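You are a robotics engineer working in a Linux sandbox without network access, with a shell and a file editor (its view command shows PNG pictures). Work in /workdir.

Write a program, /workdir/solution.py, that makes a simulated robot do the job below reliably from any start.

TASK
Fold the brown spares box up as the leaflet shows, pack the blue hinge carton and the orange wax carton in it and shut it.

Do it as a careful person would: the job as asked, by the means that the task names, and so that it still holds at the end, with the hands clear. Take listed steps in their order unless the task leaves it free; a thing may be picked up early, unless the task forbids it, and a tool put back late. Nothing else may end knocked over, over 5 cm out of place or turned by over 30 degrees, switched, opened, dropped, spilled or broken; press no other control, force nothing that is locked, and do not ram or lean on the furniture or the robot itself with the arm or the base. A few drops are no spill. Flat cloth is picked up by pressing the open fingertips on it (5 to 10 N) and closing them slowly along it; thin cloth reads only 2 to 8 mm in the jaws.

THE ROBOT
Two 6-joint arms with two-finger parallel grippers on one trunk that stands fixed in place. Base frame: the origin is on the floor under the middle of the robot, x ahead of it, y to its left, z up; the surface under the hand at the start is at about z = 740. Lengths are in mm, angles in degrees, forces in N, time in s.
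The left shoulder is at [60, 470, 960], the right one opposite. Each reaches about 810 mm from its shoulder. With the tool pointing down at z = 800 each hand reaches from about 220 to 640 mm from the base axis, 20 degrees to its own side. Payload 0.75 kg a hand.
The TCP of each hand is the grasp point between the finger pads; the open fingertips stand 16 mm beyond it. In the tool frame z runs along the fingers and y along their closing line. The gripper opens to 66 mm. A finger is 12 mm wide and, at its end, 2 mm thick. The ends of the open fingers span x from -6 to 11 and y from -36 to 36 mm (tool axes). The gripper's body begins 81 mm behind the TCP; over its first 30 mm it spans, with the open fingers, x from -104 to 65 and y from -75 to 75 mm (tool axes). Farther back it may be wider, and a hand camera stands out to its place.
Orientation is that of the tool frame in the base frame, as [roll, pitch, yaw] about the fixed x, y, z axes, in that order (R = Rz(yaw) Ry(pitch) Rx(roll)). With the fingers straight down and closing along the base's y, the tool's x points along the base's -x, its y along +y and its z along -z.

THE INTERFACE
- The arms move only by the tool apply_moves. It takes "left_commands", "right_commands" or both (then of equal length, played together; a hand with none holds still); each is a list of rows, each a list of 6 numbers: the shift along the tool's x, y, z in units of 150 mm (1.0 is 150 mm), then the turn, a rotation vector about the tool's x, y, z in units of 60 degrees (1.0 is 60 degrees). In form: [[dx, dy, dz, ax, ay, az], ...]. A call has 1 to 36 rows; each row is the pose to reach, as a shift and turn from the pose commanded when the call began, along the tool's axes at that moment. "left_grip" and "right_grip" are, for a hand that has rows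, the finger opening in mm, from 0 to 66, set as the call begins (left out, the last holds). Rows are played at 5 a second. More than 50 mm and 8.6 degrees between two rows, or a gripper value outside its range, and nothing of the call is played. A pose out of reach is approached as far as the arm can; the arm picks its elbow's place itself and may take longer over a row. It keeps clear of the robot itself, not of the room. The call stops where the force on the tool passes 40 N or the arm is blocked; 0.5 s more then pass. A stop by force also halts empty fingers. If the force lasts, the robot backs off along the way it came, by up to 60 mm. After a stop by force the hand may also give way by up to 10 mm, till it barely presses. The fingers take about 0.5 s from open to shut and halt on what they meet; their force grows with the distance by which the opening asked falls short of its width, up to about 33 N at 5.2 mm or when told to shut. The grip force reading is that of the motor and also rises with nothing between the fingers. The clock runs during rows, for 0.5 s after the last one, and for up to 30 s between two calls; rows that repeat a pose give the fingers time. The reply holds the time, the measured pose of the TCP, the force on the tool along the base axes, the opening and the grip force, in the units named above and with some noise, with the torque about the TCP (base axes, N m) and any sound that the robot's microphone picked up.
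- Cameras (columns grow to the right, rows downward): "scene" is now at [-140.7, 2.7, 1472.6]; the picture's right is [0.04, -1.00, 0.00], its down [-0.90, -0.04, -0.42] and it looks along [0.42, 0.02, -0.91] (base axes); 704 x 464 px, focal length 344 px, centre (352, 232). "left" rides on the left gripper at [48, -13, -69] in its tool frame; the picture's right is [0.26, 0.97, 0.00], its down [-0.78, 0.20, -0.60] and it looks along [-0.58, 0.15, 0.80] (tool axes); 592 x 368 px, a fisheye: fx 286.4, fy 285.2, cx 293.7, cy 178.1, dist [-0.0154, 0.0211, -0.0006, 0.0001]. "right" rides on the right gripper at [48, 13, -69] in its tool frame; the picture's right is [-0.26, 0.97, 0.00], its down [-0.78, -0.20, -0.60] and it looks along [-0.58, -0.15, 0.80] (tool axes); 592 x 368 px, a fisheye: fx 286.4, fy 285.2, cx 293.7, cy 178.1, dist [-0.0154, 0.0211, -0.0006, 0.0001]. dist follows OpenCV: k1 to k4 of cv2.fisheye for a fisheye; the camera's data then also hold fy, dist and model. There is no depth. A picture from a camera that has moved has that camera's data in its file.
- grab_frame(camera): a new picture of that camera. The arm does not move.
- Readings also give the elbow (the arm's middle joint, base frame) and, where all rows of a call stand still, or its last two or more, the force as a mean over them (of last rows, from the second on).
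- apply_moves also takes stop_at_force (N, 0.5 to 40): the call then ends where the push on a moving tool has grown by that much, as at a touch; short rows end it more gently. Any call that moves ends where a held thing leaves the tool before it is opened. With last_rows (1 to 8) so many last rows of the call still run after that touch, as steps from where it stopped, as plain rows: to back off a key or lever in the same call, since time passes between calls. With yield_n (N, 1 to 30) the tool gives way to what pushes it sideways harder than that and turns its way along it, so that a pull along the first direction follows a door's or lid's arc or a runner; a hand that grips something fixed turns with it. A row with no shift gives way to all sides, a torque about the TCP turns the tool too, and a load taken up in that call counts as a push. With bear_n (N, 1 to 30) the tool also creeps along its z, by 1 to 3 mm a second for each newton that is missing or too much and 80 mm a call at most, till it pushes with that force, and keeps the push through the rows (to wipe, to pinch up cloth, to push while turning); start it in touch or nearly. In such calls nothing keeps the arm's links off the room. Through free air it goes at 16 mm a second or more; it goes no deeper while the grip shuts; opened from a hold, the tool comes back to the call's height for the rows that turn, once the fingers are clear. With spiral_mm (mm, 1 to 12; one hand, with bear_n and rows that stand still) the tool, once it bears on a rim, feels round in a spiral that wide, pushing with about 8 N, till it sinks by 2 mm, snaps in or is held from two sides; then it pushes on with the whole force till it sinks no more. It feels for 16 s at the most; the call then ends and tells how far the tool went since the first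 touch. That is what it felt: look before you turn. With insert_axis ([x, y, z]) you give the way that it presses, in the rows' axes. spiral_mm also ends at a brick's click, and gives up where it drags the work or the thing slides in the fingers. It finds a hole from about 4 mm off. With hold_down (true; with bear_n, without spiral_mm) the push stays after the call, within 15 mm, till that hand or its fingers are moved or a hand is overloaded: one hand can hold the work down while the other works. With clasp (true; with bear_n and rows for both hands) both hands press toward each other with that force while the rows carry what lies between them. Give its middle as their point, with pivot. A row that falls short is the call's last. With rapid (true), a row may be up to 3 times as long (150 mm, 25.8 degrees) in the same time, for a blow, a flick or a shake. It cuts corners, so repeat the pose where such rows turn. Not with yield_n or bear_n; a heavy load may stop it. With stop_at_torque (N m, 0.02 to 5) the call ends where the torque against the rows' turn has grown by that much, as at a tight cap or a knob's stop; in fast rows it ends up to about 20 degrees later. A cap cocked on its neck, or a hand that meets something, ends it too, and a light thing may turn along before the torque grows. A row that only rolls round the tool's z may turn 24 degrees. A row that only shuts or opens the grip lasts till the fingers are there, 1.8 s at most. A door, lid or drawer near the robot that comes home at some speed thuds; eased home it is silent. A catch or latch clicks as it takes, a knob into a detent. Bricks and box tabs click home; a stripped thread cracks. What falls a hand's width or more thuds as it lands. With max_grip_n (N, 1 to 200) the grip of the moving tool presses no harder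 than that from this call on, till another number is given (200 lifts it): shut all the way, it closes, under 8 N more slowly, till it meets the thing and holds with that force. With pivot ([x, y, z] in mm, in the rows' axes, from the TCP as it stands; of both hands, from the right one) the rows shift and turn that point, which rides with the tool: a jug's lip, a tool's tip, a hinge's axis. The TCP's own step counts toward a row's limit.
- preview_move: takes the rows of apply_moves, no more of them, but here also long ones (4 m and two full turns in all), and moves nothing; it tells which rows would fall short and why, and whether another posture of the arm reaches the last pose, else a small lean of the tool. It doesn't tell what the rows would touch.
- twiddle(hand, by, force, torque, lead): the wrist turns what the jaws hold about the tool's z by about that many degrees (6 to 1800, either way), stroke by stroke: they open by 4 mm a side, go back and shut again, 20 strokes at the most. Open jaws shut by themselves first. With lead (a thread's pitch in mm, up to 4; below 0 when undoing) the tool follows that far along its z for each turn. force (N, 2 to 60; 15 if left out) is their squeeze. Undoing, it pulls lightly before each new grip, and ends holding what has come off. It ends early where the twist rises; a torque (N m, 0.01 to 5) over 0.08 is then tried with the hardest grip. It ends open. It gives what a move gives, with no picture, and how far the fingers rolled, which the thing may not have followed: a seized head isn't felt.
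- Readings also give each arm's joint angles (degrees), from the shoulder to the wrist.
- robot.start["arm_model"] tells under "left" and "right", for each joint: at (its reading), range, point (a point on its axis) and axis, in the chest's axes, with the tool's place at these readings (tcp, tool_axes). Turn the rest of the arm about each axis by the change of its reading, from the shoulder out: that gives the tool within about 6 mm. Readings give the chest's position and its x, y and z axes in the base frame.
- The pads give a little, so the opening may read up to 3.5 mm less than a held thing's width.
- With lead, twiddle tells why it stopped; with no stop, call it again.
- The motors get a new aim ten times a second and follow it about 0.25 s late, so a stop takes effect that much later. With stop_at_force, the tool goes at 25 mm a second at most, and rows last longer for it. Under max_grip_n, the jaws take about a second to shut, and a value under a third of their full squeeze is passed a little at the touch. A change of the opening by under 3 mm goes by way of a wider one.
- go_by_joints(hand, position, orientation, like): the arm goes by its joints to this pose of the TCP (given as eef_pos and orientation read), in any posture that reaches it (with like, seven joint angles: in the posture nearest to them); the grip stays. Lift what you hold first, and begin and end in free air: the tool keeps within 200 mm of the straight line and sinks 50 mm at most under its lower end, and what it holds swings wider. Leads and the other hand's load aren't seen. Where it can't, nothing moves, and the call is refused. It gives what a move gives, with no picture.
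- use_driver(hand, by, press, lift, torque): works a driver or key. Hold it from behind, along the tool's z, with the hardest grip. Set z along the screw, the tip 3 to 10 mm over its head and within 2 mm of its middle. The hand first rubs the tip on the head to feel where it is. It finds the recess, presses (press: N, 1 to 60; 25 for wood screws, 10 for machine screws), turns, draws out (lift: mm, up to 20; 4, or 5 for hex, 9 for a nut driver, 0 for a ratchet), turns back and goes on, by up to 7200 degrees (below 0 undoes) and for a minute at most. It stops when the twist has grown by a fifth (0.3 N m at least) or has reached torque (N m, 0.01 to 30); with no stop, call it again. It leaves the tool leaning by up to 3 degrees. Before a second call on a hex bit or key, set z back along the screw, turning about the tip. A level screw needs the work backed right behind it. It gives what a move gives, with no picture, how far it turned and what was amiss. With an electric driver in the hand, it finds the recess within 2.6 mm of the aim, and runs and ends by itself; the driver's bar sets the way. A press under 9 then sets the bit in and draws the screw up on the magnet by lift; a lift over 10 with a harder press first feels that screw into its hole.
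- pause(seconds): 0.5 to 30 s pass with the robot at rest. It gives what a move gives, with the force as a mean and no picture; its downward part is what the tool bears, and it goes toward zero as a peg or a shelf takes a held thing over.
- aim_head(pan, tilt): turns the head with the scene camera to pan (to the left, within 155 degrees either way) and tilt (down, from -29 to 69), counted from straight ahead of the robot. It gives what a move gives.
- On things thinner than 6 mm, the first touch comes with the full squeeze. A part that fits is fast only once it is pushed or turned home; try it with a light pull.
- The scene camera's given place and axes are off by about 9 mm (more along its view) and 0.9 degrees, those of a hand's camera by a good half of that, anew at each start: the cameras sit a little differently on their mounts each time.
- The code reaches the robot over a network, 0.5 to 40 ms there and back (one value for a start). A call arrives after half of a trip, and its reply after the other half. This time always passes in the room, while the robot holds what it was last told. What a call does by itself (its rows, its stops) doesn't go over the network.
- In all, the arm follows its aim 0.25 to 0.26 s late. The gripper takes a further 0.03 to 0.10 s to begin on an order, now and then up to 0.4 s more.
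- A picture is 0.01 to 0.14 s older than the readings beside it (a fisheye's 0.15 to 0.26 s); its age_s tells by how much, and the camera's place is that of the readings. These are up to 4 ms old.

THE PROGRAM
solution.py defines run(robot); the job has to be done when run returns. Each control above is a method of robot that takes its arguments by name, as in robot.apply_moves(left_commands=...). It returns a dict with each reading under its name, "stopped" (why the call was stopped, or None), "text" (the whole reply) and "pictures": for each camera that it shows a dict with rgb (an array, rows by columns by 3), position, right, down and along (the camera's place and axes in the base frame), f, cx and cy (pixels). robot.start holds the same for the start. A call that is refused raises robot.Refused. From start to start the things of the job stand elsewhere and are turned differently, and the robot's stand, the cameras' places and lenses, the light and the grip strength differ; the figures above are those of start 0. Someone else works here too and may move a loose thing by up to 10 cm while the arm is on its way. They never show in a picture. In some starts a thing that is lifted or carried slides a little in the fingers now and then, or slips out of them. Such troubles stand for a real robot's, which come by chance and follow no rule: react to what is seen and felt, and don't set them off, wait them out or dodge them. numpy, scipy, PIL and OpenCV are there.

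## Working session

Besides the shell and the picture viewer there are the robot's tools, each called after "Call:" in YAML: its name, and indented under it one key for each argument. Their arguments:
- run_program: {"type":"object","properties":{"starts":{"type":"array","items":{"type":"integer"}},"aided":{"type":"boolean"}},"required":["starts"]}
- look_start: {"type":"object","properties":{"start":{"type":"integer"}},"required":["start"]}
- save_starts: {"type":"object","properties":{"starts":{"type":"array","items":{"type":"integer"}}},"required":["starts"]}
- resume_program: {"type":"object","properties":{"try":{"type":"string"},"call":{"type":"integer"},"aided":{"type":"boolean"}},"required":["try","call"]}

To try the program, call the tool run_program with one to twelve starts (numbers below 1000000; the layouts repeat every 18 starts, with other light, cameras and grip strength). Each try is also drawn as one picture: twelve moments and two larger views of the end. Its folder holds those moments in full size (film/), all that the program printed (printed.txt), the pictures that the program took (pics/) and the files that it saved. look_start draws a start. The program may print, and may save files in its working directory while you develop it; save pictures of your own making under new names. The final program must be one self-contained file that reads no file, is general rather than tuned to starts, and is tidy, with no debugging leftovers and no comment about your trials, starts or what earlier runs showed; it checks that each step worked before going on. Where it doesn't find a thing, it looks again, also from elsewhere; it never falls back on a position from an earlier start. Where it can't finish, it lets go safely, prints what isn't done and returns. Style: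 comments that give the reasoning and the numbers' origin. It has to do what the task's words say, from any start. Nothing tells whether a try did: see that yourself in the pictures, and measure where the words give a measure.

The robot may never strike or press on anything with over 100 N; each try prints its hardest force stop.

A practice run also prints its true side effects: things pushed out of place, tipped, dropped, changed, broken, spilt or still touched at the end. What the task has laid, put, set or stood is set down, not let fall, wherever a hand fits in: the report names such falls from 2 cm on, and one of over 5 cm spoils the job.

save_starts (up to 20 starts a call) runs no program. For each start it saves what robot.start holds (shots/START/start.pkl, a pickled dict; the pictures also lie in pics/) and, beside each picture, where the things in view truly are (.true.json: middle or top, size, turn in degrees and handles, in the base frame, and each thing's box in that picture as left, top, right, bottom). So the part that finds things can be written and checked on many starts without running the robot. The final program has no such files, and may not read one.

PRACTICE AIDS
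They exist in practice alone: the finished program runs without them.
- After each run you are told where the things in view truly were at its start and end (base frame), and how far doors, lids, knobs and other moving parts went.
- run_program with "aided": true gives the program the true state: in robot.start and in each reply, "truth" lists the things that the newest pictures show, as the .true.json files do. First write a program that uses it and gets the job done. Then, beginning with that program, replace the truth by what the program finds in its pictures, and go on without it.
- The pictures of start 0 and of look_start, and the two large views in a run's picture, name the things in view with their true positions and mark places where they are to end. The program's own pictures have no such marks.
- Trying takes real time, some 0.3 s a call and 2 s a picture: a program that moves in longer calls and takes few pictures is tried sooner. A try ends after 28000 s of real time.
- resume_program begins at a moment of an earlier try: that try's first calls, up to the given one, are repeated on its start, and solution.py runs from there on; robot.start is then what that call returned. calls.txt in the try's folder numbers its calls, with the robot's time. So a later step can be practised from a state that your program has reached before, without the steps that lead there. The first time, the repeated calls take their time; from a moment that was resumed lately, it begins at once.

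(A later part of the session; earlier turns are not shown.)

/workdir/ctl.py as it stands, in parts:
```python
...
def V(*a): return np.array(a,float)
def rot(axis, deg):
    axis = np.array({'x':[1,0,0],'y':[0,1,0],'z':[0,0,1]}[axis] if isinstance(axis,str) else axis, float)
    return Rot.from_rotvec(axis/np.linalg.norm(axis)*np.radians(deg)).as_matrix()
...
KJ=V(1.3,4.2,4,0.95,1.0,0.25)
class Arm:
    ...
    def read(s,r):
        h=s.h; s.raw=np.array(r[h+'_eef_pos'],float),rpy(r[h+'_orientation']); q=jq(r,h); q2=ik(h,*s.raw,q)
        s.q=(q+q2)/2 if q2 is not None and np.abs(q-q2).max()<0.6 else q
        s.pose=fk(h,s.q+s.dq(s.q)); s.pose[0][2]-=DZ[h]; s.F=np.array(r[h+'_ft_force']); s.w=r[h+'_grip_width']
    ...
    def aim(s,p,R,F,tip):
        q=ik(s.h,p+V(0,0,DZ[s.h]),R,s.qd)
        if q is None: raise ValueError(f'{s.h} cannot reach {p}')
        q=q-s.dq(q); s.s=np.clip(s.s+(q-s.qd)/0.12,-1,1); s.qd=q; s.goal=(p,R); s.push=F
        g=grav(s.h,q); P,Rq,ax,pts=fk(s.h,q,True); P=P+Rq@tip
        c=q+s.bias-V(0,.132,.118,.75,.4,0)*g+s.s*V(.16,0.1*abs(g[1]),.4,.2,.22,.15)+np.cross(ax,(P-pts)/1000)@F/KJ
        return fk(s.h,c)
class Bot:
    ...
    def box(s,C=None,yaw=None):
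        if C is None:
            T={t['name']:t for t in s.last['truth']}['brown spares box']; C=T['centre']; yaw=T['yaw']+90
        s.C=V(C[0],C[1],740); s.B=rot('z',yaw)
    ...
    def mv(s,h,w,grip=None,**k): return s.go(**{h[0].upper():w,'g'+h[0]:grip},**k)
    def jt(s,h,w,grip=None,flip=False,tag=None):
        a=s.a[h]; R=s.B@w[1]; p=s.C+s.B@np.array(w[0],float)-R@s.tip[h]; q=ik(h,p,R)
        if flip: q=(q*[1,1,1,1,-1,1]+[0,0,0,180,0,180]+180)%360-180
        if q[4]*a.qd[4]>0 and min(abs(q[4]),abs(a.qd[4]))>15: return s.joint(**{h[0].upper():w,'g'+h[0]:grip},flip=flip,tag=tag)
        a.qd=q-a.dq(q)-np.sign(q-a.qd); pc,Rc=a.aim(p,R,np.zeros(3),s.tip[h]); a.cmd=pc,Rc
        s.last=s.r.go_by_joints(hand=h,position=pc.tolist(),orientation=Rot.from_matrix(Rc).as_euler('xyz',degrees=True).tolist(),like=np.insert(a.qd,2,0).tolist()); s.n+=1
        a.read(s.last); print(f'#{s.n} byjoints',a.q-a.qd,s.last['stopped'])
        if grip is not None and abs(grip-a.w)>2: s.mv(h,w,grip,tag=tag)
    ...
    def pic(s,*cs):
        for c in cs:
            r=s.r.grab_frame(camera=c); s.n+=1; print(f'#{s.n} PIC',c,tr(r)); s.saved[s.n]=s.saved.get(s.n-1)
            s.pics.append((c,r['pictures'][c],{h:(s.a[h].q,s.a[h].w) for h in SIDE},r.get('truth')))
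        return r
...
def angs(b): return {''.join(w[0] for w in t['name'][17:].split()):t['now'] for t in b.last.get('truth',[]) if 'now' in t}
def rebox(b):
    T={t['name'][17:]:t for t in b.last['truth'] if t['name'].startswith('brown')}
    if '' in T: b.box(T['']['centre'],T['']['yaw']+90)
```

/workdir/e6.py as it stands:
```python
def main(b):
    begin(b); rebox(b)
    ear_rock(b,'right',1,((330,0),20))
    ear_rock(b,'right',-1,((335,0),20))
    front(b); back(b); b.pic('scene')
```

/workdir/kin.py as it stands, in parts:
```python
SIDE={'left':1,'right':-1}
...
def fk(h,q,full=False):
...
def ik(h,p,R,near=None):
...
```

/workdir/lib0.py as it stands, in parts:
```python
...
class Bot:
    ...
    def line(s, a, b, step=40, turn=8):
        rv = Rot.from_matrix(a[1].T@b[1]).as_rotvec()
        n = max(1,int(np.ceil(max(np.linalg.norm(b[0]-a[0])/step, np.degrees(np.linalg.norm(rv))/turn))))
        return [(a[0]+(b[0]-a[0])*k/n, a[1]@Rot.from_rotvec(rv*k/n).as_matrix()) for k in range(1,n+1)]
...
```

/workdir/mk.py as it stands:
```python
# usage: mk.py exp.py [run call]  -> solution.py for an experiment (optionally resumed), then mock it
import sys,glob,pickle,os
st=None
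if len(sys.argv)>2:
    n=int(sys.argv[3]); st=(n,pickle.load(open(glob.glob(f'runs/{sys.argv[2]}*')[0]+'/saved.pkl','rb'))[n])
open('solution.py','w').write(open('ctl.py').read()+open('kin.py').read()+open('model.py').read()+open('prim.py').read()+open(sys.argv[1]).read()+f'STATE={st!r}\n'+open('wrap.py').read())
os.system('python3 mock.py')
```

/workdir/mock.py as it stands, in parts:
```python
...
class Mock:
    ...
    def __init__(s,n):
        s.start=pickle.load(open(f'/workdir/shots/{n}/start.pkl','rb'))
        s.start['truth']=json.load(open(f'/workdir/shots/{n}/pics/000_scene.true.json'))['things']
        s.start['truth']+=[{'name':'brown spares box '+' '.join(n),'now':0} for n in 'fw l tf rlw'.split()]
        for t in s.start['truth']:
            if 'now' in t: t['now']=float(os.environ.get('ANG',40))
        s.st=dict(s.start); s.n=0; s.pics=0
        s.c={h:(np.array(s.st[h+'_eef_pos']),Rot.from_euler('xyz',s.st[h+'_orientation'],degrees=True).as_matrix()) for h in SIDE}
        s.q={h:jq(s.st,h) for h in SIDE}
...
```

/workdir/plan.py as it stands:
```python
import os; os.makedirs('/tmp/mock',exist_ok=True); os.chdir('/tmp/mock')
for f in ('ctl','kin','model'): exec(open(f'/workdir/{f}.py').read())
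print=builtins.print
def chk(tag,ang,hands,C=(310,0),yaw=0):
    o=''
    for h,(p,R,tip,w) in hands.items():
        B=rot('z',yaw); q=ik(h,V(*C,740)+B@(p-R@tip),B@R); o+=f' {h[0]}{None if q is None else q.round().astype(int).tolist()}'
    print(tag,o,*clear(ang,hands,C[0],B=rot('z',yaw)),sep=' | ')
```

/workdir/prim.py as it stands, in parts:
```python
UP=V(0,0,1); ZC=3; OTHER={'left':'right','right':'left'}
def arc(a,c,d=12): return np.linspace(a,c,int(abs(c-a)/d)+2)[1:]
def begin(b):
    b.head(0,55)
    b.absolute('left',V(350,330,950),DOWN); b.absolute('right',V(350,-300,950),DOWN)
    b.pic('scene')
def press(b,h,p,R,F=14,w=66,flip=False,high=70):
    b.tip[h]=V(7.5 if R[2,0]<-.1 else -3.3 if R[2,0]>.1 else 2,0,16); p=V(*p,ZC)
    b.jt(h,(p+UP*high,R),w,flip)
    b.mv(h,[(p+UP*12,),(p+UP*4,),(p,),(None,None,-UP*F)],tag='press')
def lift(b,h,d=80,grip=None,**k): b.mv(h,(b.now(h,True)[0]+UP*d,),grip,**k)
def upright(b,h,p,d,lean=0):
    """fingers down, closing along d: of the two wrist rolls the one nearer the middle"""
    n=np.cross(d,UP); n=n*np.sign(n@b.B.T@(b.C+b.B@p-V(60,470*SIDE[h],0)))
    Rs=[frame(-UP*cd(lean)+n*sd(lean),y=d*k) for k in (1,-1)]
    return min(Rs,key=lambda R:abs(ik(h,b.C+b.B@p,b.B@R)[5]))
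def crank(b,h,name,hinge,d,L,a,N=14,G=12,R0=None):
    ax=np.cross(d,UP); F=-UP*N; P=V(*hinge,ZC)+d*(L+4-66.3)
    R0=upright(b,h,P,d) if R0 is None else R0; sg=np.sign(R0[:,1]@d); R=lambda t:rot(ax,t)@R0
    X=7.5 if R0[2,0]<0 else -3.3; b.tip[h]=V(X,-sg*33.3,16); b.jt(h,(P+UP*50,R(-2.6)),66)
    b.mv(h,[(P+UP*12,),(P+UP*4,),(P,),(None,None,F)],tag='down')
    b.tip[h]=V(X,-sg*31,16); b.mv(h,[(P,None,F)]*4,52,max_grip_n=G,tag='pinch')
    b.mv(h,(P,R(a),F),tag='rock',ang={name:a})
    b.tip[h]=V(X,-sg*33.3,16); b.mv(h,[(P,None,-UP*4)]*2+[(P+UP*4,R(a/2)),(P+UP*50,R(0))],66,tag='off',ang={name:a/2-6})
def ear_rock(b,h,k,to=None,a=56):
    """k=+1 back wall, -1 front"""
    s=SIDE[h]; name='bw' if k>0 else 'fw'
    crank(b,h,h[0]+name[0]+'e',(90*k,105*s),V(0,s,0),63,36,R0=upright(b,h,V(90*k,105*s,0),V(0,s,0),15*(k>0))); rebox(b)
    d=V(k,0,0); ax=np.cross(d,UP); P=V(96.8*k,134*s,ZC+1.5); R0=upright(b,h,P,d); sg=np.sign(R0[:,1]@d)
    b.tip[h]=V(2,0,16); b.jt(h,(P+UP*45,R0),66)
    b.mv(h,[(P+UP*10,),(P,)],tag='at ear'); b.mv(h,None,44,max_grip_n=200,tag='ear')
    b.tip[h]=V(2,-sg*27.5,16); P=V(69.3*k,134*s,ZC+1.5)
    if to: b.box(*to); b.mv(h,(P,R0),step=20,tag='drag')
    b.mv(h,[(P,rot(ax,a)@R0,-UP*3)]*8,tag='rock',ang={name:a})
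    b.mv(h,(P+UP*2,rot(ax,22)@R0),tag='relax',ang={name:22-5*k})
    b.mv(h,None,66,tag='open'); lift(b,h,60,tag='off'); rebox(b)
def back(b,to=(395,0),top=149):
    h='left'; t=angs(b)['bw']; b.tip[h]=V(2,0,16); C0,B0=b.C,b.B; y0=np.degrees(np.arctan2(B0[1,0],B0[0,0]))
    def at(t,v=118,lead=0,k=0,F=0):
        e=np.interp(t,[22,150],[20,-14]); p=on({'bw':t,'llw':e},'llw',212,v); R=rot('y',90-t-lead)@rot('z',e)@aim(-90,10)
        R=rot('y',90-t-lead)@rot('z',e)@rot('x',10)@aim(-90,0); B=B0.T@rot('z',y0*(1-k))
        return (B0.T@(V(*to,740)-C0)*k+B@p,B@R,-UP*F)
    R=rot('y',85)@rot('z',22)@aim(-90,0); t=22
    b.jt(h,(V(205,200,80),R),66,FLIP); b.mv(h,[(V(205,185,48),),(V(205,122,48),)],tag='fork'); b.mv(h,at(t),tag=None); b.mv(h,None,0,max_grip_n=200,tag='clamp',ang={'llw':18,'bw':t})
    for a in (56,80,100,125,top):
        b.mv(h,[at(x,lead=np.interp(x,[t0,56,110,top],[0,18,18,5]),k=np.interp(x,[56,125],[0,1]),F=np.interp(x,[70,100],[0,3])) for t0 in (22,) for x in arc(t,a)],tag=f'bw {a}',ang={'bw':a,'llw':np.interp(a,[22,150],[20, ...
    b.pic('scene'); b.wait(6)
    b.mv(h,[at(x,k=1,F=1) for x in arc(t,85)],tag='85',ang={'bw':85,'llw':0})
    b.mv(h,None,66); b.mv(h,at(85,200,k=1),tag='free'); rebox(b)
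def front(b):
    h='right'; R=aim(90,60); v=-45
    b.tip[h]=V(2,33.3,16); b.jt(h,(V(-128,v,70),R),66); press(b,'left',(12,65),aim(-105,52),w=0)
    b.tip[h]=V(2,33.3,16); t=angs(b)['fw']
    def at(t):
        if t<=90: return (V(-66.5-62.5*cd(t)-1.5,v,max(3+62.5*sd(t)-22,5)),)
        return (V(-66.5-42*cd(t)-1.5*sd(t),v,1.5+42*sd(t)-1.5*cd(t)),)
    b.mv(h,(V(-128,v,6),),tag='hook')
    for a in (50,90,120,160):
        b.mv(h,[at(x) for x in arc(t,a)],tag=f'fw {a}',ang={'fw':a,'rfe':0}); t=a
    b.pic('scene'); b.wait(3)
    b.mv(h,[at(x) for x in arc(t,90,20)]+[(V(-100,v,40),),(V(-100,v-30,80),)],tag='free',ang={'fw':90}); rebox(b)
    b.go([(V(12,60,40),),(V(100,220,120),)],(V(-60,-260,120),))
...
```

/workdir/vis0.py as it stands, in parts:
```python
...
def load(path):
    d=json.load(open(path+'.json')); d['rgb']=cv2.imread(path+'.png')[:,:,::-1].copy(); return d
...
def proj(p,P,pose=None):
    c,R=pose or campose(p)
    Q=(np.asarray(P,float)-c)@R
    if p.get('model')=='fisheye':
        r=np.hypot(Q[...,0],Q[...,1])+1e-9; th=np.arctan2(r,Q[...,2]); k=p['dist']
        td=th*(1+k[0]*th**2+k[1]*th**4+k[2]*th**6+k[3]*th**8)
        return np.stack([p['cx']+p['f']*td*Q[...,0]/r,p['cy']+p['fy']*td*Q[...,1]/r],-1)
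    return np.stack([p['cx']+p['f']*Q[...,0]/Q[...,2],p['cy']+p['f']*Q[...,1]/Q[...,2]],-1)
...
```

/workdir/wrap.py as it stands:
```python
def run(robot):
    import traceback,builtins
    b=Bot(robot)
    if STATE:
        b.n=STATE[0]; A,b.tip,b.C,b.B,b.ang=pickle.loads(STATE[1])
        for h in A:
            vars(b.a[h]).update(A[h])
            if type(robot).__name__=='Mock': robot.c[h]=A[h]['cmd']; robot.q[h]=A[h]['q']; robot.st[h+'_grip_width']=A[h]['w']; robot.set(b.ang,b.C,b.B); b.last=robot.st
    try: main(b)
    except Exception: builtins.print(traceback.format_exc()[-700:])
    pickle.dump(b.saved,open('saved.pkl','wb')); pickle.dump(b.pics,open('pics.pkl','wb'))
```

```bash
cd /workdir && tail -n +9 runs/026*/log.txt
```

```text
#12 ear R [  96.1 -134.7    3.9] e[-0.7 -0.7 -0.6] F[0 1 5] w54.5 box 303,31,742 y-3 t0 rbe=14 
#13 drag R [  67.9 -133.9    3.4] e[-1.4  0.1 -1.1] F[-15  -7   3] w54.5 box 329,3,742 y19 t0 rbe=12 
#14 rock R [  68.3 -135.7    3. ] e[-1.  -1.7 -1.5] F[0 0 8] w54.5 box 334,3,742 y17 t0 bw=55 rbe=6 
#15 relax R [  68.5 -135.9    5.3] e[-0.8 -1.9 -1.2] F[-11  -4   3] w54.5 box 328,-3,744 y20 t1 bw=21 rbe=7 
#16 open R [  68.5 -134.9    5.6] e[-0.8 -0.9 -0.9] F[-11  -5   3] w66.0 box 325,-1,752 y19 t9 bw=20 rbe=7 row=-2 
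#17 off R [  71.6 -136.    65.6] e[ 2.3 -2.  -0.9] F[ 5  3 -7] w66.0 box 330,-2,782 y19 t11 bw=19 rbe=12 row=-2 
#19 down R [ -89.1 -104.2    2.8] e[ 0.9  1.5 -0.2] F[10  5 17] w66.0 box 377,-26,773 y-69 t28 bw=32 l=5 rbe=14 riw=13 rwt=38 
#20 pinch R [ -89.5 -102.     2.7] e[ 0.5  3.7 -0.3] F[-2  0 15] w54.2 box 378,-27,773 y-69 t28 bw=32 l=5 rbe=14 riw=12 rwt=38 
#21 rock R [ -89.6 -101.6    1.1] e[ 0.4  4.1 -1.9] F[-7 -5 21] w54.0 box 377,-26,772 y-69 t27 bw=69 rbe=13 riw=12 rwt=40 
#22 off R [ -89.3 -104.2   51.8] e[ 0.7  1.5 -1.2] F[ 9  7 -7] w66.0 box 383,-25,800 y-70 t29 bw=26 rbe=13 row=-2 rwt=19 
#24 at ear R [ -96.7 -136.3    6.6] e[ 0.1 -2.3  2.1] F[-2  2  9] w66.0 box 414,15,742 y-76 t0 bw=23 rbe=14 rwt=10 
#25 ear R [ -97.  -136.6    6.3] e[-0.2 -2.6  1.8] F[0 0 9] w44.4 box 412,18,742 y-78 t0 bw=23 rbe=14 riw=-2 rwt=10 
#26 drag R [ -68.8 -133.4    4.5] e[ 0.5  0.6 -0. ] F[ 8  6 -8] w43.9 box 440,-58,742 y-38 t0 bw=22 rbe=14 rwt=14 
#27 rock R [ -69.6 -134.6    1.8] e[-0.3 -0.6 -2.7] F[-15  -5   6] w43.9 box 440,-58,742 y-38 t0 bw=22 rbe=14 rwt=14 
#28 relax R [ -68.8 -133.5    7.2] e[0.5 0.5 0.7] F[12  7 -6] w43.9 box 440,-58,742 y-38 t0 bw=22 rbe=14 rwt=14 
#29 open R [ -68.8 -133.7    7.5] e[0.5 0.3 1. ] F[12  5 -7] w66.0 box 440,-58,742 y-38 t0 bw=22 rbe=14 rwt=14 
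#30 off R [ -67.9 -132.5   65.1] e[ 1.4  1.5 -1.4] F[ 2  1 -6] w66.0 box 440,-58,742 y-38 t0 bw=22 rbe=14 rwt=14 
```

```bash
cd /workdir && python3 - <<'E'
s=open('prim.py').read()
i=s.index('def ear_rock'); j=s.index('def back(')
s=s[:i]+'''def ear_rock(b,h,k,to=None,a=56):
    """k=+1 back wall, -1 front"""
    s=SIDE[h]; name='bw' if k>0 else 'fw'
    crank(b,h,h[0]+name[0]+'e',(90*k,105*s),V(0,s,0),63,42,R0=upright(b,h,V(90*k,105*s,0),V(0,s,0),15*(k>0))); rebox(b)
    assert angs(b).get(h[0]+name[0]+'e',20)>10
    d=V(k,0,0); ax=np.cross(d,UP); P=V(96.7*k,136*s,8.5); R0=upright(b,h,P,d); H=V(66.5*k,136*s,1.5)
    at=lambda t,up=0:(H+rot(ax,t)@(P-H)+UP*up,rot(ax,t)@R0)
    b.tip[h]=V(2,0,16); b.jt(h,(P+UP*45,R0),66)
    b.mv(h,[(P+UP*10,),(P,)],tag='at ear'); b.mv(h,None,44,max_grip_n=200,tag='ear'); assert b.a[h].w>50 or b.a[h].w==44
    if to: b.box(*to); b.mv(h,at(0,1),step=20,tag='drag')
    b.mv(h,[at(t) for t in arc(0,a)]+[at(a)]*6,tag='rock',ang={name:a})
    b.mv(h,[at(t) for t in arc(a,30)]+[at(22,3)],tag='relax',ang={name:22-5*k})
    b.mv(h,None,66,tag='open'); lift(b,h,60,tag='off'); rebox(b)
'''+s[j:]
open('prim.py','w').write(s)
s=open('ctl.py').read()
s=s.replace("    if '' in T: b.box(","    assert '' not in T or T['']['tilt']<4,'tilted'\n    if '' in T: b.box(")
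open('ctl.py','w').write(s)
s=open('wrap.py').read().replace("[-700:]","[-160:]"); open('wrap.py','w').write(s)
E
python3 mk.py e6.py | cut -c1-150 | tail -6
```

```text
#28 relax | r[46, 38, 93, 15, 69, -67] | r.f+-rfe -1@23 | r.f--rfe -1@23
#35 hook | r[50, 32, 114, 62, 30, -108] | r.cam-rfe 7
#39 fw 160 | r[43, 41, 91, 46, 42, -94] | HANDS 32 d405 d405
#48 clamp | l[17, 40, 112, -73, -55, 97] | l.f+-llw -1@15
#49 bw 56 | l[26, 29, 131, -46, -61, 29] | l.f+-llw -1@20 | l.f--llw -1@18
mock ok 59 calls 4 pics 86 s
```

Call:
run_program:
  starts: [3]
  aided: true

```text
start 3: the program ran to its end; ended at 30 s after 17 calls; force stops 0; side effects: none; picture: runs/027_start3/film.png
truly, at the start (base frame, mm): brown spares box middle [304.0, 30.0, 741.0], turned -93.0 degrees; blue hinge carton middle [433.0, 365.0, 749.0], turned 136.0 degrees; brown spares box inside top [308.0, 30.0, 743.0], turned -93.0 degrees; orange wax carton middle [458.0, -264.0, 749.0], turned 51.0 degrees; brown spares box left wall top middle [314.0, 205.0, 741.0], turned to 0.0 degrees (shut 90.0, open 0.0); brown spares box left outer wall middle [312.0, 170.0, 741.0], turned to 0.0 degrees (shut 90.0, open 0.0); brown spares box left back ear middle [408.0, 159.0, 741.0], turned to 0.0 degrees (shut 90.0, open 0.0); brown spares box left inner wall middle [316.0, 239.0, 741.0], turned to 0.0 degrees (shut 90.0, open 0.0); brown spares box right outer wall middle [296.0, -110.0, 741.0], turned to 0.0 degrees (shut 90.0, open 0.0); brown spares box right back ear middle [392.0, -110.0, 741.0], turned to 0.0 degrees (shut 90.0, open 0.0); brown spares box right wall top middle [294.0, -144.0, 741.0], turned to 0.0 degrees (shut 90.0, open 0.0); brown spares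 box right inner wall middle [292.0, -179.0, 741.0], turned to 0.0 degrees (shut 90.0, open 0.0); brown spares box right front ear middle [199.0, -99.0, 741.0], turned to -0.0 degrees (shut 90.0, open 0.0); brown spares box left front ear middle [215.0, 170.0, 741.0], turned to -0.0 degrees (shut 90.0, open 0.0); brown spares box left lid wing middle [507.0, 139.0, 741.0], turned to 0.0 degrees (shut 90.0, open 0.0); brown spares box back wall middle [402.0, 24.0, 741.0], turned to -0.0 degrees (shut 90.0, open 0.0)
truly, at the end (base frame, mm): brown spares box middle [329.0, -1.0, 784.0], turned -72.0 degrees; blue hinge carton middle [433.0, 365.0, 749.0], turned 136.0 degrees; brown spares box inside top [333.0, 1.0, 785.0], turned -72.0 degrees; orange wax carton middle [458.0, -264.0, 749.0], turned 51.0 degrees; brown spares box right back ear middle [459.0, -96.0, 818.0], turned to 10.0 degrees (shut 90.0, open 0.0); brown spares box right outer wall middle [371.0, -132.0, 810.0], turned to -1.3 degrees (shut 90.0, open 0.0); brown spares box right lid wing middle [546.0, -49.0, 836.0], turned to 0.3 degrees (shut 90.0, open 0.0); brown spares box right wall top middle [382.0, -164.0, 816.0], turned to -0.0 degrees (shut 90.0, open 0.0); brown spares box right inner wall middle [392.0, -197.0, 822.0], turned to -0.0 degrees (shut 90.0, open 0.0); brown spares box back wall middle [421.0, 30.0, 788.0], turned to 18.8 degrees (shut 90.0, open 0.0); brown spares box lid middle [508.0, 63.0, 812.0], turned to 0.1 degrees (shut 90.0, open 0.0); brown spares box right front ear middle [278.0, -155.0, 817.0], turned to 0.0 degrees (shut 90.0, open 0.0); brown spares box tuck flap middle [592.0, 95.0, 836.0], turned to -0.0 degrees (shut 90.0, open 0.0); brown spares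 box front wall middle [236.0, -30.0, 791.0], turned to 1.0 degrees (shut 90.0, open 0.0); brown spares box left inner wall middle [266.0, 195.0, 749.0], turned to 0.6 degrees (shut 90.0, open 0.0); brown spares box left lid wing middle [473.0, 176.0, 790.0], turned to 0.0 degrees (shut 90.0, open 0.0)
truly, parts that move: brown spares box left wall top turns from 90 (shut) to 0 (open) degrees: 0 at the start, 0 to 0 on the way, -0 at the end; brown spares box left outer wall turns from 90 (shut) to 0 (open) degrees: 0 at the start, 0 to 0 on the way, 0 at the end; brown spares box left back ear turns from 90 (shut) to 0 (open) degrees: 0 at the start, 0 to 0.3 on the way, 0.3 at the end; brown spares box left inner wall turns from 90 (shut) to 0 (open) degrees: 0 at the start, 0 to 0.6 on the way, 0.6 at the end; brown spares box right outer wall turns from 90 (shut) to 0 (open) degrees: 0 at the start, -1.3 to 0 on the way, -1.3 at the end; brown spares box right back ear turns from 90 (shut) to 0 (open) degrees: 0 at the start, 0 to 45.3 on the way, 10 at the end; brown spares box right wall top turns from 90 (shut) to 0 (open) degrees: 0 at the start, 0 to 0 on the way, -0 at the end; brown spares box right inner wall turns from 90 (shut) to 0 (open) degrees: 0 at the start, 0 to 0 on the way, -0 at the end
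^^
  File "solution.py", line 142, in rebox
    assert '' not in T or T['']['tilt']<4,'tilted'
           ^^^^^^^^^^^^^^^^^^^^^^^^^^^^^^
AssertionError: tilted
```

```bash
cd /workdir && tail -n +9 runs/027*/log.txt | sed 's/  */ /g; s/ e\[[^]]*\]//'
```

```text
#12 ear R [ 96.3 -137.3 8.2] F[2 3 5] w54.2 box 302,32,742 y-3 t0 rbe=16 
#13 drag R [ 95. -136.2 8.1] F[-15 -7 3] w54.2 box 328,3,742 y19 t0 rbe=15 
#14 rock R [ 76.8 -136.9 31.1] F[2 2 4] w54.2 box 329,3,743 y18 t2 bw=53 fw=2 rbe=7 
#15 relax R [ 92.3 -136.5 21.2] F[-11 -6 4] w54.2 box 327,0,746 y20 t2 bw=21 rbe=7 
#16 open R [ 92.5 -135.9 21.8] F[-12 -5 3] w66.0 box 324,0,754 y19 t8 bw=19 rbe=8 
#17 off R [ 94.4 -138.2 81. ] F[ 2 2 -8] w66.0 box 329,-1,784 y18 t12 bw=19 rbe=10 
```

```bash
cd /workdir && python3 -c "
import cv2
a=cv2.imread('runs/027_start3/film.png'); a=a[600:,640:]; a=(255*(a/255)**0.6).astype('uint8'); cv2.imwrite('v/a.png',a)"
```

```text
(no output)
```

View /workdir/v/a.png

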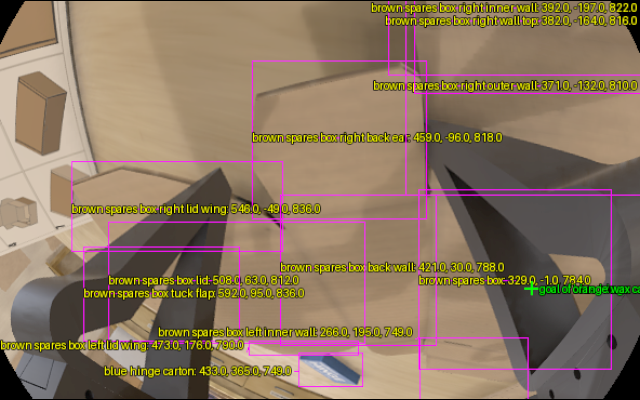

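```bash
cd /workdir && python3 - <<'E'
s=open('prim.py').read()
s=s.replace("b.mv(h,at(0,1),step=20,tag='drag')","b.mv(h,at(0),step=20,tag='drag'); press(b,'left',(12,65),aim(-105,52),w=0)")
s=s.replace("+[at(22,3)]","+[at(22)]").replace("; press(b,'left',(12,65),aim(-105,52),w=0)\n    b.tip[h]=V(2,33.3,16); t=","\n    t=")
open('prim.py','w').write(s)
E
cat > e6.py <<'E'
def main(b):
    begin(b); rebox(b)
    ear_rock(b,'right',1,((333,0),20))
    ear_rock(b,'right',-1)
    front(b); back(b); b.pic('scene')
E
python3 mk.py e6.py | cut -c1-150 | grep -v 'f[+-]-r[fb]e'
cat > lg.sh <<'E'
tail -n +${2:-1} runs/$1*/log.txt | sed 's/  */ /g; s/\[ /[/g'; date
E
```

```text
#6 down | r[50, 37, 97, -13, 36, 70] | r.f--table -0
MOCK call 17 right jump [ 48.  36.  98. -45.  20. -17.] [ 49.  35. 103. -70.  19.  10.]
#22 down | r[50, 28, 114, 9, 36, 30] | r.f--table -0
#24 rock | r[67, 47, 84, -22, 83, 61] | r.cam-chest 13
#34 hook | r[50, 32, 114, 63, 30, -108] | r.cam-rfe 7
#38 fw 160 | r[44, 41, 91, 47, 42, -94] | HANDS 32 d405 d405
#47 clamp | l[17, 40, 112, -73, -55, 97] | l.f+-llw -1@15
#48 bw 56 | l[26, 29, 131, -46, -61, 29] | l.f+-llw -1@20 | l.f--llw -1@18
mock ok 58 calls 4 pics 85 s
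```

Call:
run_program:
  starts: [3]
  aided: true

```text
start 3: the program ran to its end; ended at 105 s after 58 calls; force stops 0; side effects: none; picture: runs/028_start3/film.png
truly, at the start (base frame, mm): brown spares box middle [304.0, 30.0, 741.0], turned -93.0 degrees; blue hinge carton middle [433.0, 365.0, 749.0], turned 136.0 degrees; brown spares box inside top [308.0, 30.0, 743.0], turned -93.0 degrees; orange wax carton middle [458.0, -264.0, 749.0], turned 51.0 degrees; brown spares box left wall top middle [314.0, 205.0, 741.0], turned to 0.0 degrees (shut 90.0, open 0.0); brown spares box left outer wall middle [312.0, 170.0, 741.0], turned to 0.0 degrees (shut 90.0, open 0.0); brown spares box left back ear middle [408.0, 159.0, 741.0], turned to 0.0 degrees (shut 90.0, open 0.0); brown spares box left inner wall middle [316.0, 239.0, 741.0], turned to 0.0 degrees (shut 90.0, open 0.0); brown spares box right outer wall middle [296.0, -110.0, 741.0], turned to 0.0 degrees (shut 90.0, open 0.0); brown spares box right back ear middle [392.0, -110.0, 741.0], turned to 0.0 degrees (shut 90.0, open 0.0); brown spares box right wall top middle [294.0, -144.0, 741.0], turned to 0.0 degrees (shut 90.0, open 0.0); brown spares box right inner wall middle [292.0, -179.0, 741.0], turned to 0.0 degrees (shut 90.0, open 0.0); brown spares box right front ear middle [199.0, -99.0, 741.0], turned to -0.0 degrees (shut 90.0, open 0.0); brown spares box left front ear middle [215.0, 170.0, 741.0], turned to -0.0 degrees (shut 90.0, open 0.0); brown spares box left lid wing middle [507.0, 139.0, 741.0], turned to 0.0 degrees (shut 90.0, open 0.0); brown spares box back wall middle [402.0, 24.0, 741.0], turned to -0.0 degrees (shut 90.0, open 0.0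)
truly, at the end (base frame, mm): brown spares box middle [356.0, -7.0, 742.0], turned -88.0 degrees; blue hinge carton middle [473.0, 312.0, 749.0], turned 137.0 degrees; brown spares box inside top [360.0, -7.0, 743.0], turned -88.0 degrees; orange wax carton middle [441.0, -291.0, 749.0], turned 66.0 degrees; brown spares box left lid wing middle [481.0, 119.0, 835.0], turned to 0.7 degrees (shut 90.0, open 0.0); brown spares box right lid wing middle [491.0, -122.0, 835.0], turned to 0.3 degrees (shut 90.0, open 0.0); brown spares box right back ear middle [452.0, -137.0, 761.0], turned to 14.1 degrees (shut 90.0, open 0.0); brown spares box right inner wall middle [364.0, -216.0, 742.0], turned to -0.0 degrees (shut 90.0, open 0.0); brown spares box left back ear middle [445.0, 131.0, 754.0], turned to 0.0 degrees (shut 90.0, open 0.0); brown spares box right wall top middle [363.0, -182.0, 742.0], turned to 0.3 degrees (shut 90.0, open 0.0); brown spares box right outer wall middle [361.0, -147.0, 742.0], turned to -0.0 degrees (shut 90.0, open 0.0); brown spares box left inner wall middle [348.0, 202.0, 742.0], turned to -0.0 degrees (shut 90.0, open 0.0); brown spares box left wall top middle [349.0, 168.0, 742.0], turned to -0.0 degrees (shut 90.0, open 0.0); brown spares box left outer wall middle [351.0, 133.0, 742.0], turned to 0.0 degrees (shut 90.0, open 0.0); brown spares box tuck flap middle [495.0, -2.0, 925.0], turned to -0.0 degrees (shut 90.0, open 0.0); brown spares box right front ear middle [283.0, -144.0, 771.0], turned to 15.7 degrees (shut 90.0, open 0.0)
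truly, parts that move: brown spares box left wall top turns from 90 (shut) to 0 (open) degrees: 0 at the start, 0 to 0 on the way, -0 at the end; brown spares box left outer wall turns from 90 (shut) to 0 (open) degrees: 0 at the start, -0.1 to 0.7 on the way, 0 at the end; brown spares box left back ear turns from 90 (shut) to 0 (open) degrees: 0 at the start, 0 to 0.1 on the way, 0 at the end; brown spares box left inner wall turns from 90 (shut) to 0 (open) degrees: 0 at the start, 0 to 0 on the way, -0 at the end; brown spares box right outer wall turns from 90 (shut) to 0 (open) degrees: 0 at the start, -0.5 to 1.1 on the way, -0 at the end; brown spares box right back ear turns from 90 (shut) to 0 (open) degrees: 0 at the start, 0 to 45.2 on the way, 14.1 at the end; brown spares box right wall top turns from 90 (shut) to 0 (open) degrees: 0 at the start, 0 to 0.7 on the way, 0.3 at the end; brown spares box right inner wall turns from 90 (shut) to 0 (open) degrees: 0 at the start, 0 to 0 on the way, -0 at the end
```

```bash
cd /workdir && sh lg.sh 028 11
```

```text
#16 press L [13.3 63.9 3.4] e[1.3 -1.1 0.4] F[-4 10 24] w0.0 box 332,3,741 y20 t0 rbe=16 
#17 rock R [75.4 -138.2 27.9] e[-2.1 -2.2 -2.5] F[0 1 5] w54.2 box 330,1,741 y18 t0 bw=55 rbe=10 
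#18 relax R [92. -137.8 15.7] e[0.2 -1.8 -3.6] F[-11 -5 0] w54.2 box 332,1,741 y19 t0 bw=21 rbe=11 
#19 open R [92.7 -137.8 16.6] e[0.9 -1.8 -2.7] F[-9 -5 1] w66.0 box 332,1,741 y19 t0 bw=20 rbe=14 
#20 off R [93.9 -137.8 78.5] e[2. -1.8 -0.8] F[2 2 -7] w66.0 box 332,1,741 y19 t0 bw=20 rbe=14 
#22 down R [-94.5 -107.3 2.3] e[-4.5 -1.6 -0.7] F[-7 -6 25] w65.8 box 332,1,741 y19 t0 bw=20 
#23 pinch R [-94.5 -106.6 2.2] e[-4.5 -0.9 -0.8] F[-6 -5 29] w59.3 box 332,1,741 y19 t0 bw=20 
#24 rock R [-94.5 -104.7 2.6] e[-4.5 1. -0.4] F[-12 -10 25] w59.3 box 332,1,741 y19 t0 bw=20 rfe=45 
#25 off R [-89.7 -106.8 52.1] e[0.3 -1.1 -0.9] F[9 7 -6] w66.0 box 332,1,741 y19 t0 bw=20 rfe=17 
#27 at ear R [-98. -135.7 8.7] e[-1.3 0.3 0.2] F[-1 1 4] w66.0 box 332,1,741 y19 t0 bw=20 rfe=17 
#28 ear R [-97.9 -135.8 8.3] e[-1.2 0.2 -0.2] F[-2 -2 4] w54.0 box 332,1,741 y19 t0 bw=20 rfe=17 
#29 rock R [-78.7 -137.2 30.6] e[-1.1 -1.2 0.1] F[-19 -7 6] w54.0 box 332,1,741 y19 t0 bw=20 fw=56 rbe=14 rfe=16 
#30 relax R [-92.6 -136.5 19.2] e[-0.7 -0.5 -0.1] F[11 5 -7] w54.0 box 332,1,741 y19 t0 bw=20 fw=22 rbe=14 rfe=16 
#31 open R [-92.9 -136.3 19.1] e[-1. -0.3 -0.2] F[9 4 -6] w66.0 box 332,1,741 y19 t0 bw=20 fw=22 rbe=14 rfe=16 
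#32 off R [-92.4 -136.1 78.8] e[-0.5 -0.1 -0.5] F[1 0 -8] w66.0 box 332,1,741 y19 t0 bw=20 fw=22 rfe=16 
#34 hook R [-127.7 -44.6 6.8] e[0.3 0.4 0.8] F[-7 -6 9] w65.8 box 332,1,741 y19 t0 bw=20 fw=22 rfe=16 
#35 fw 50 R [-114.4 -43.4 25. ] e[-6.3 1.6 -3.8] F[-4 0 -9] w66.0 box 332,1,741 y19 t0 bw=20 fw=39 rfe=16 
#36 fw 90 R [-76.4 -39.3 42.2] e[-8.4 5.7 -1.3] F[-14 -5 5] w66.0 box 332,1,741 y19 t0 bw=20 fw=81 rbe=14 rfe=16 
#37 fw 120 R [-57.8 -37.6 38.7] e[-11. 7.4 0.1] F[-18 -7 7] w66.0 box 337,2,741 y21 t0 bw=20 fw=97 rbe=14 rfe=16 
#38 fw 160 R [-42. -33.8 18.9] e[-14.5 11.2 1.7] F[-19 -8 12] w66.0 box 351,8,741 y26 t0 bw=19 fw=97 rbe=14 rfe=16 
#39 PIC scene box 351,8,741 y26 t0 bw=19 fw=97 rbe=14 rfe=16 
#40 wait box 351,8,741 y27 t0 bw=19 fw=97 rbe=14 rfe=16 
#41 free R [-98.5 -73.5 78.2] e[1.5 1.5 -1.8] F[10 5 -7] w66.0 box 352,8,741 y27 t0 bw=19 fw=54 rfe=16 
#42 L [100.5 220. 117.2] e[0.5 0. -2.8] F[7 -7 -5] w0.0 R [-61. -262.5 120.8] e[-1. -2.5 0.8] F[-12 2 1] w66.0 box 351,9,742 y27 t0 bw=19 rbe=14 rfe=16 
#43 byjoints [0. 0.1 0.1 0.1 -0.1 0.2] None
#45 fork L [216.6 125.5 58.7] e[11.6 3.5 10.7] F[-4 10 20] w66.0 box 351,9,742 y27 t0 bw=19 rbe=14 rfe=16 
#47 clamp L [200.5 116.1 63.2] e[1.7 -0.7 0.7] F[-1 2 0] w1.9 box 350,6,743 y26 t2 bw=21 llw=19 l=2 rbe=14 rfe=16 
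#48 bw 56 L [142.7 116.2 126.7] e[-1.9 -1.4 2.4] F[3 -4 -6] w2.4 box 355,5,741 y26 t0 bw=41 llw=11 l=28 rfe=16 
#49 bw 80 L [119.2 91.8 145.3] e[-1.1 -0.6 0.2] F[-4 5 7] w1.9 box 371,0,744 y19 t1 bw=55 llw=3 l=39 rfe=16 
#50 bw 100 L [96. 85.2 139.8] e[-0.7 1.7 -5. ] F[-3 5 7] w1.9 box 370,-8,746 y15 t3 llw=-5 l=58 rbe=14 
#51 bw 125 L [75.7 86.4 119.9] e[0.7 1.4 -2.3] F[-5 4 6] w1.9 box 345,-3,743 y2 t2 bw=54 llw=-8 l=81 rbe=14 
#52 bw 149 L [42.9 102.3 78.9] e[4.6 -1. -1.7] F[4 -1 6] w1.9 box 305,-3,741 y1 t0 bw=34 fw=53 llw=-13 l=122 rbe=14 
#53 PIC scene box 305,-3,741 y1 t0 bw=34 fw=53 llw=-13 l=122 rbe=14 
#54 wait box 304,-3,741 y1 t0 bw=34 fw=53 llw=-13 l=123 rbe=14 
#55 85 L [158.3 41.3 143.9] e[0.5 -1.8 -2.7] F[-7 8 4] w1.9 box 356,-7,753 y2 t7 bw=26 l=53 rbe=14 
#56 L [159. 40.9 143. ] e[1.3 -2.1 -3.5] F[-3 3 3] w66.0 box 356,-7,742 y2 t0 bw=25 l=59 rbe=14 
#57 free L [190.7 118. 147.2] e[-0. -0.1 0.2] F[9 -7 -8] w66.0 box 356,-7,742 y2 t0 rbe=14 rfe=16 
#58 PIC scene box 356,-7,742 y2 t0 rbe=14 rfe=16 
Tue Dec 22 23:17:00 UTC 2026
```

```bash
cd /workdir && cat > t.py <<'E'
exec(open('plan.py').read())
B=rot('z',19); h='right'; tip=V(2,33.3,16); R=B@aim(90,60)
for p,e in (((-108,-45,29),(-6.3,1.6,-3.8)),((-68,-45,43.5),(-8.4,5.7,-1.3)),((-47,-45,38.6),(-11,7.4,.1)),((-27.5,-45,17),(-14.5,11.2,1.7))):
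    q=ik(h,V(332,1,740)+B@V(*p)-R@tip,R); P,Rq,ax,pts=fk(h,q,True); J=np.cross(ax,(P+Rq@tip-pts)/1000)
    for K in (KJ,KJ*[.6,1,1,1,1,1]):
        Cm=B.T@J.T@np.diag(np.radians(1)/K)@J@B*1000; print(np.linalg.solve(Cm,-V(*e)),end=' ')
    print(Cm.round(2).tolist())
E
python3 t.py
```

```text
[ 1.1 -1.6  3.9] [ 0.9 -0.8  3.6] [[3.64, -1.72, 0.47], [-1.72, 2.66, 0.59], [0.47, 0.59, 1.09]]
[ 2.2 -1.8  1. ] [ 1.8 -0.7  0.6] [[3.61, -2.02, 0.52], [-2.02, 3.24, 0.59], [0.52, 0.59, 1.24]]
[ 3.9 -0.9 -1.3] [ 3.5  0.4 -1.7] [[3.62, -2.18, 0.55], [-2.18, 3.58, 0.6], [0.55, 0.6, 1.32]]
[ 5.5 -0.9 -3.2] [ 5.   0.7 -3.7] [[3.66, -2.31, 0.6], [-2.31, 3.9, 0.61], [0.6, 0.61, 1.38]]
```

```bash
cd /workdir && cat > t.py <<'E'
import cv2,numpy as np,json
from vis0 import *
ims=[]
for n in range(18):
    p=load(f'shots/{n}/pics/000_scene'); T={t['name']:t for t in json.load(open(f'shots/{n}/pics/000_scene.true.json'))['things']}
    X,Y=np.meshgrid(np.arange(860,140,-3.6),np.arange(620,-620,-3.6),indexing='ij')
    q=proj(p,np.stack([X,Y,0*X+740],-1)).astype('float32'); im=cv2.remap(p['rgb'],q[...,0],q[...,1],cv2.INTER_CUBIC)[:,:,::-1].copy()
    im=np.clip(im*(150/np.percentile(im,80)),0,255).astype('uint8')
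    for x in (640,): cv2.line(im,(0,int((860-x)/3.6)),(400,int((860-x)/3.6)),(0,255,255),1)
    for y in (-400,0,400): cv2.line(im,(int((620-y)/3.6),0),(int((620-y)/3.6),12),(0,255,255),1)
    cv2.putText(im,str(n),(2,195),0,0.5,(0,255,0),1); ims.append(im)
    if n==0: print([k for k in T if 'brown' not in k])
ims+=[0*ims[0]]*2
cv2.imwrite('v/a.png',np.vstack([np.hstack(ims[i:i+4]) for i in range(0,20,4)]))
E
python3 t.py
```

```text
['blue hinge carton', 'orange wax carton']
```

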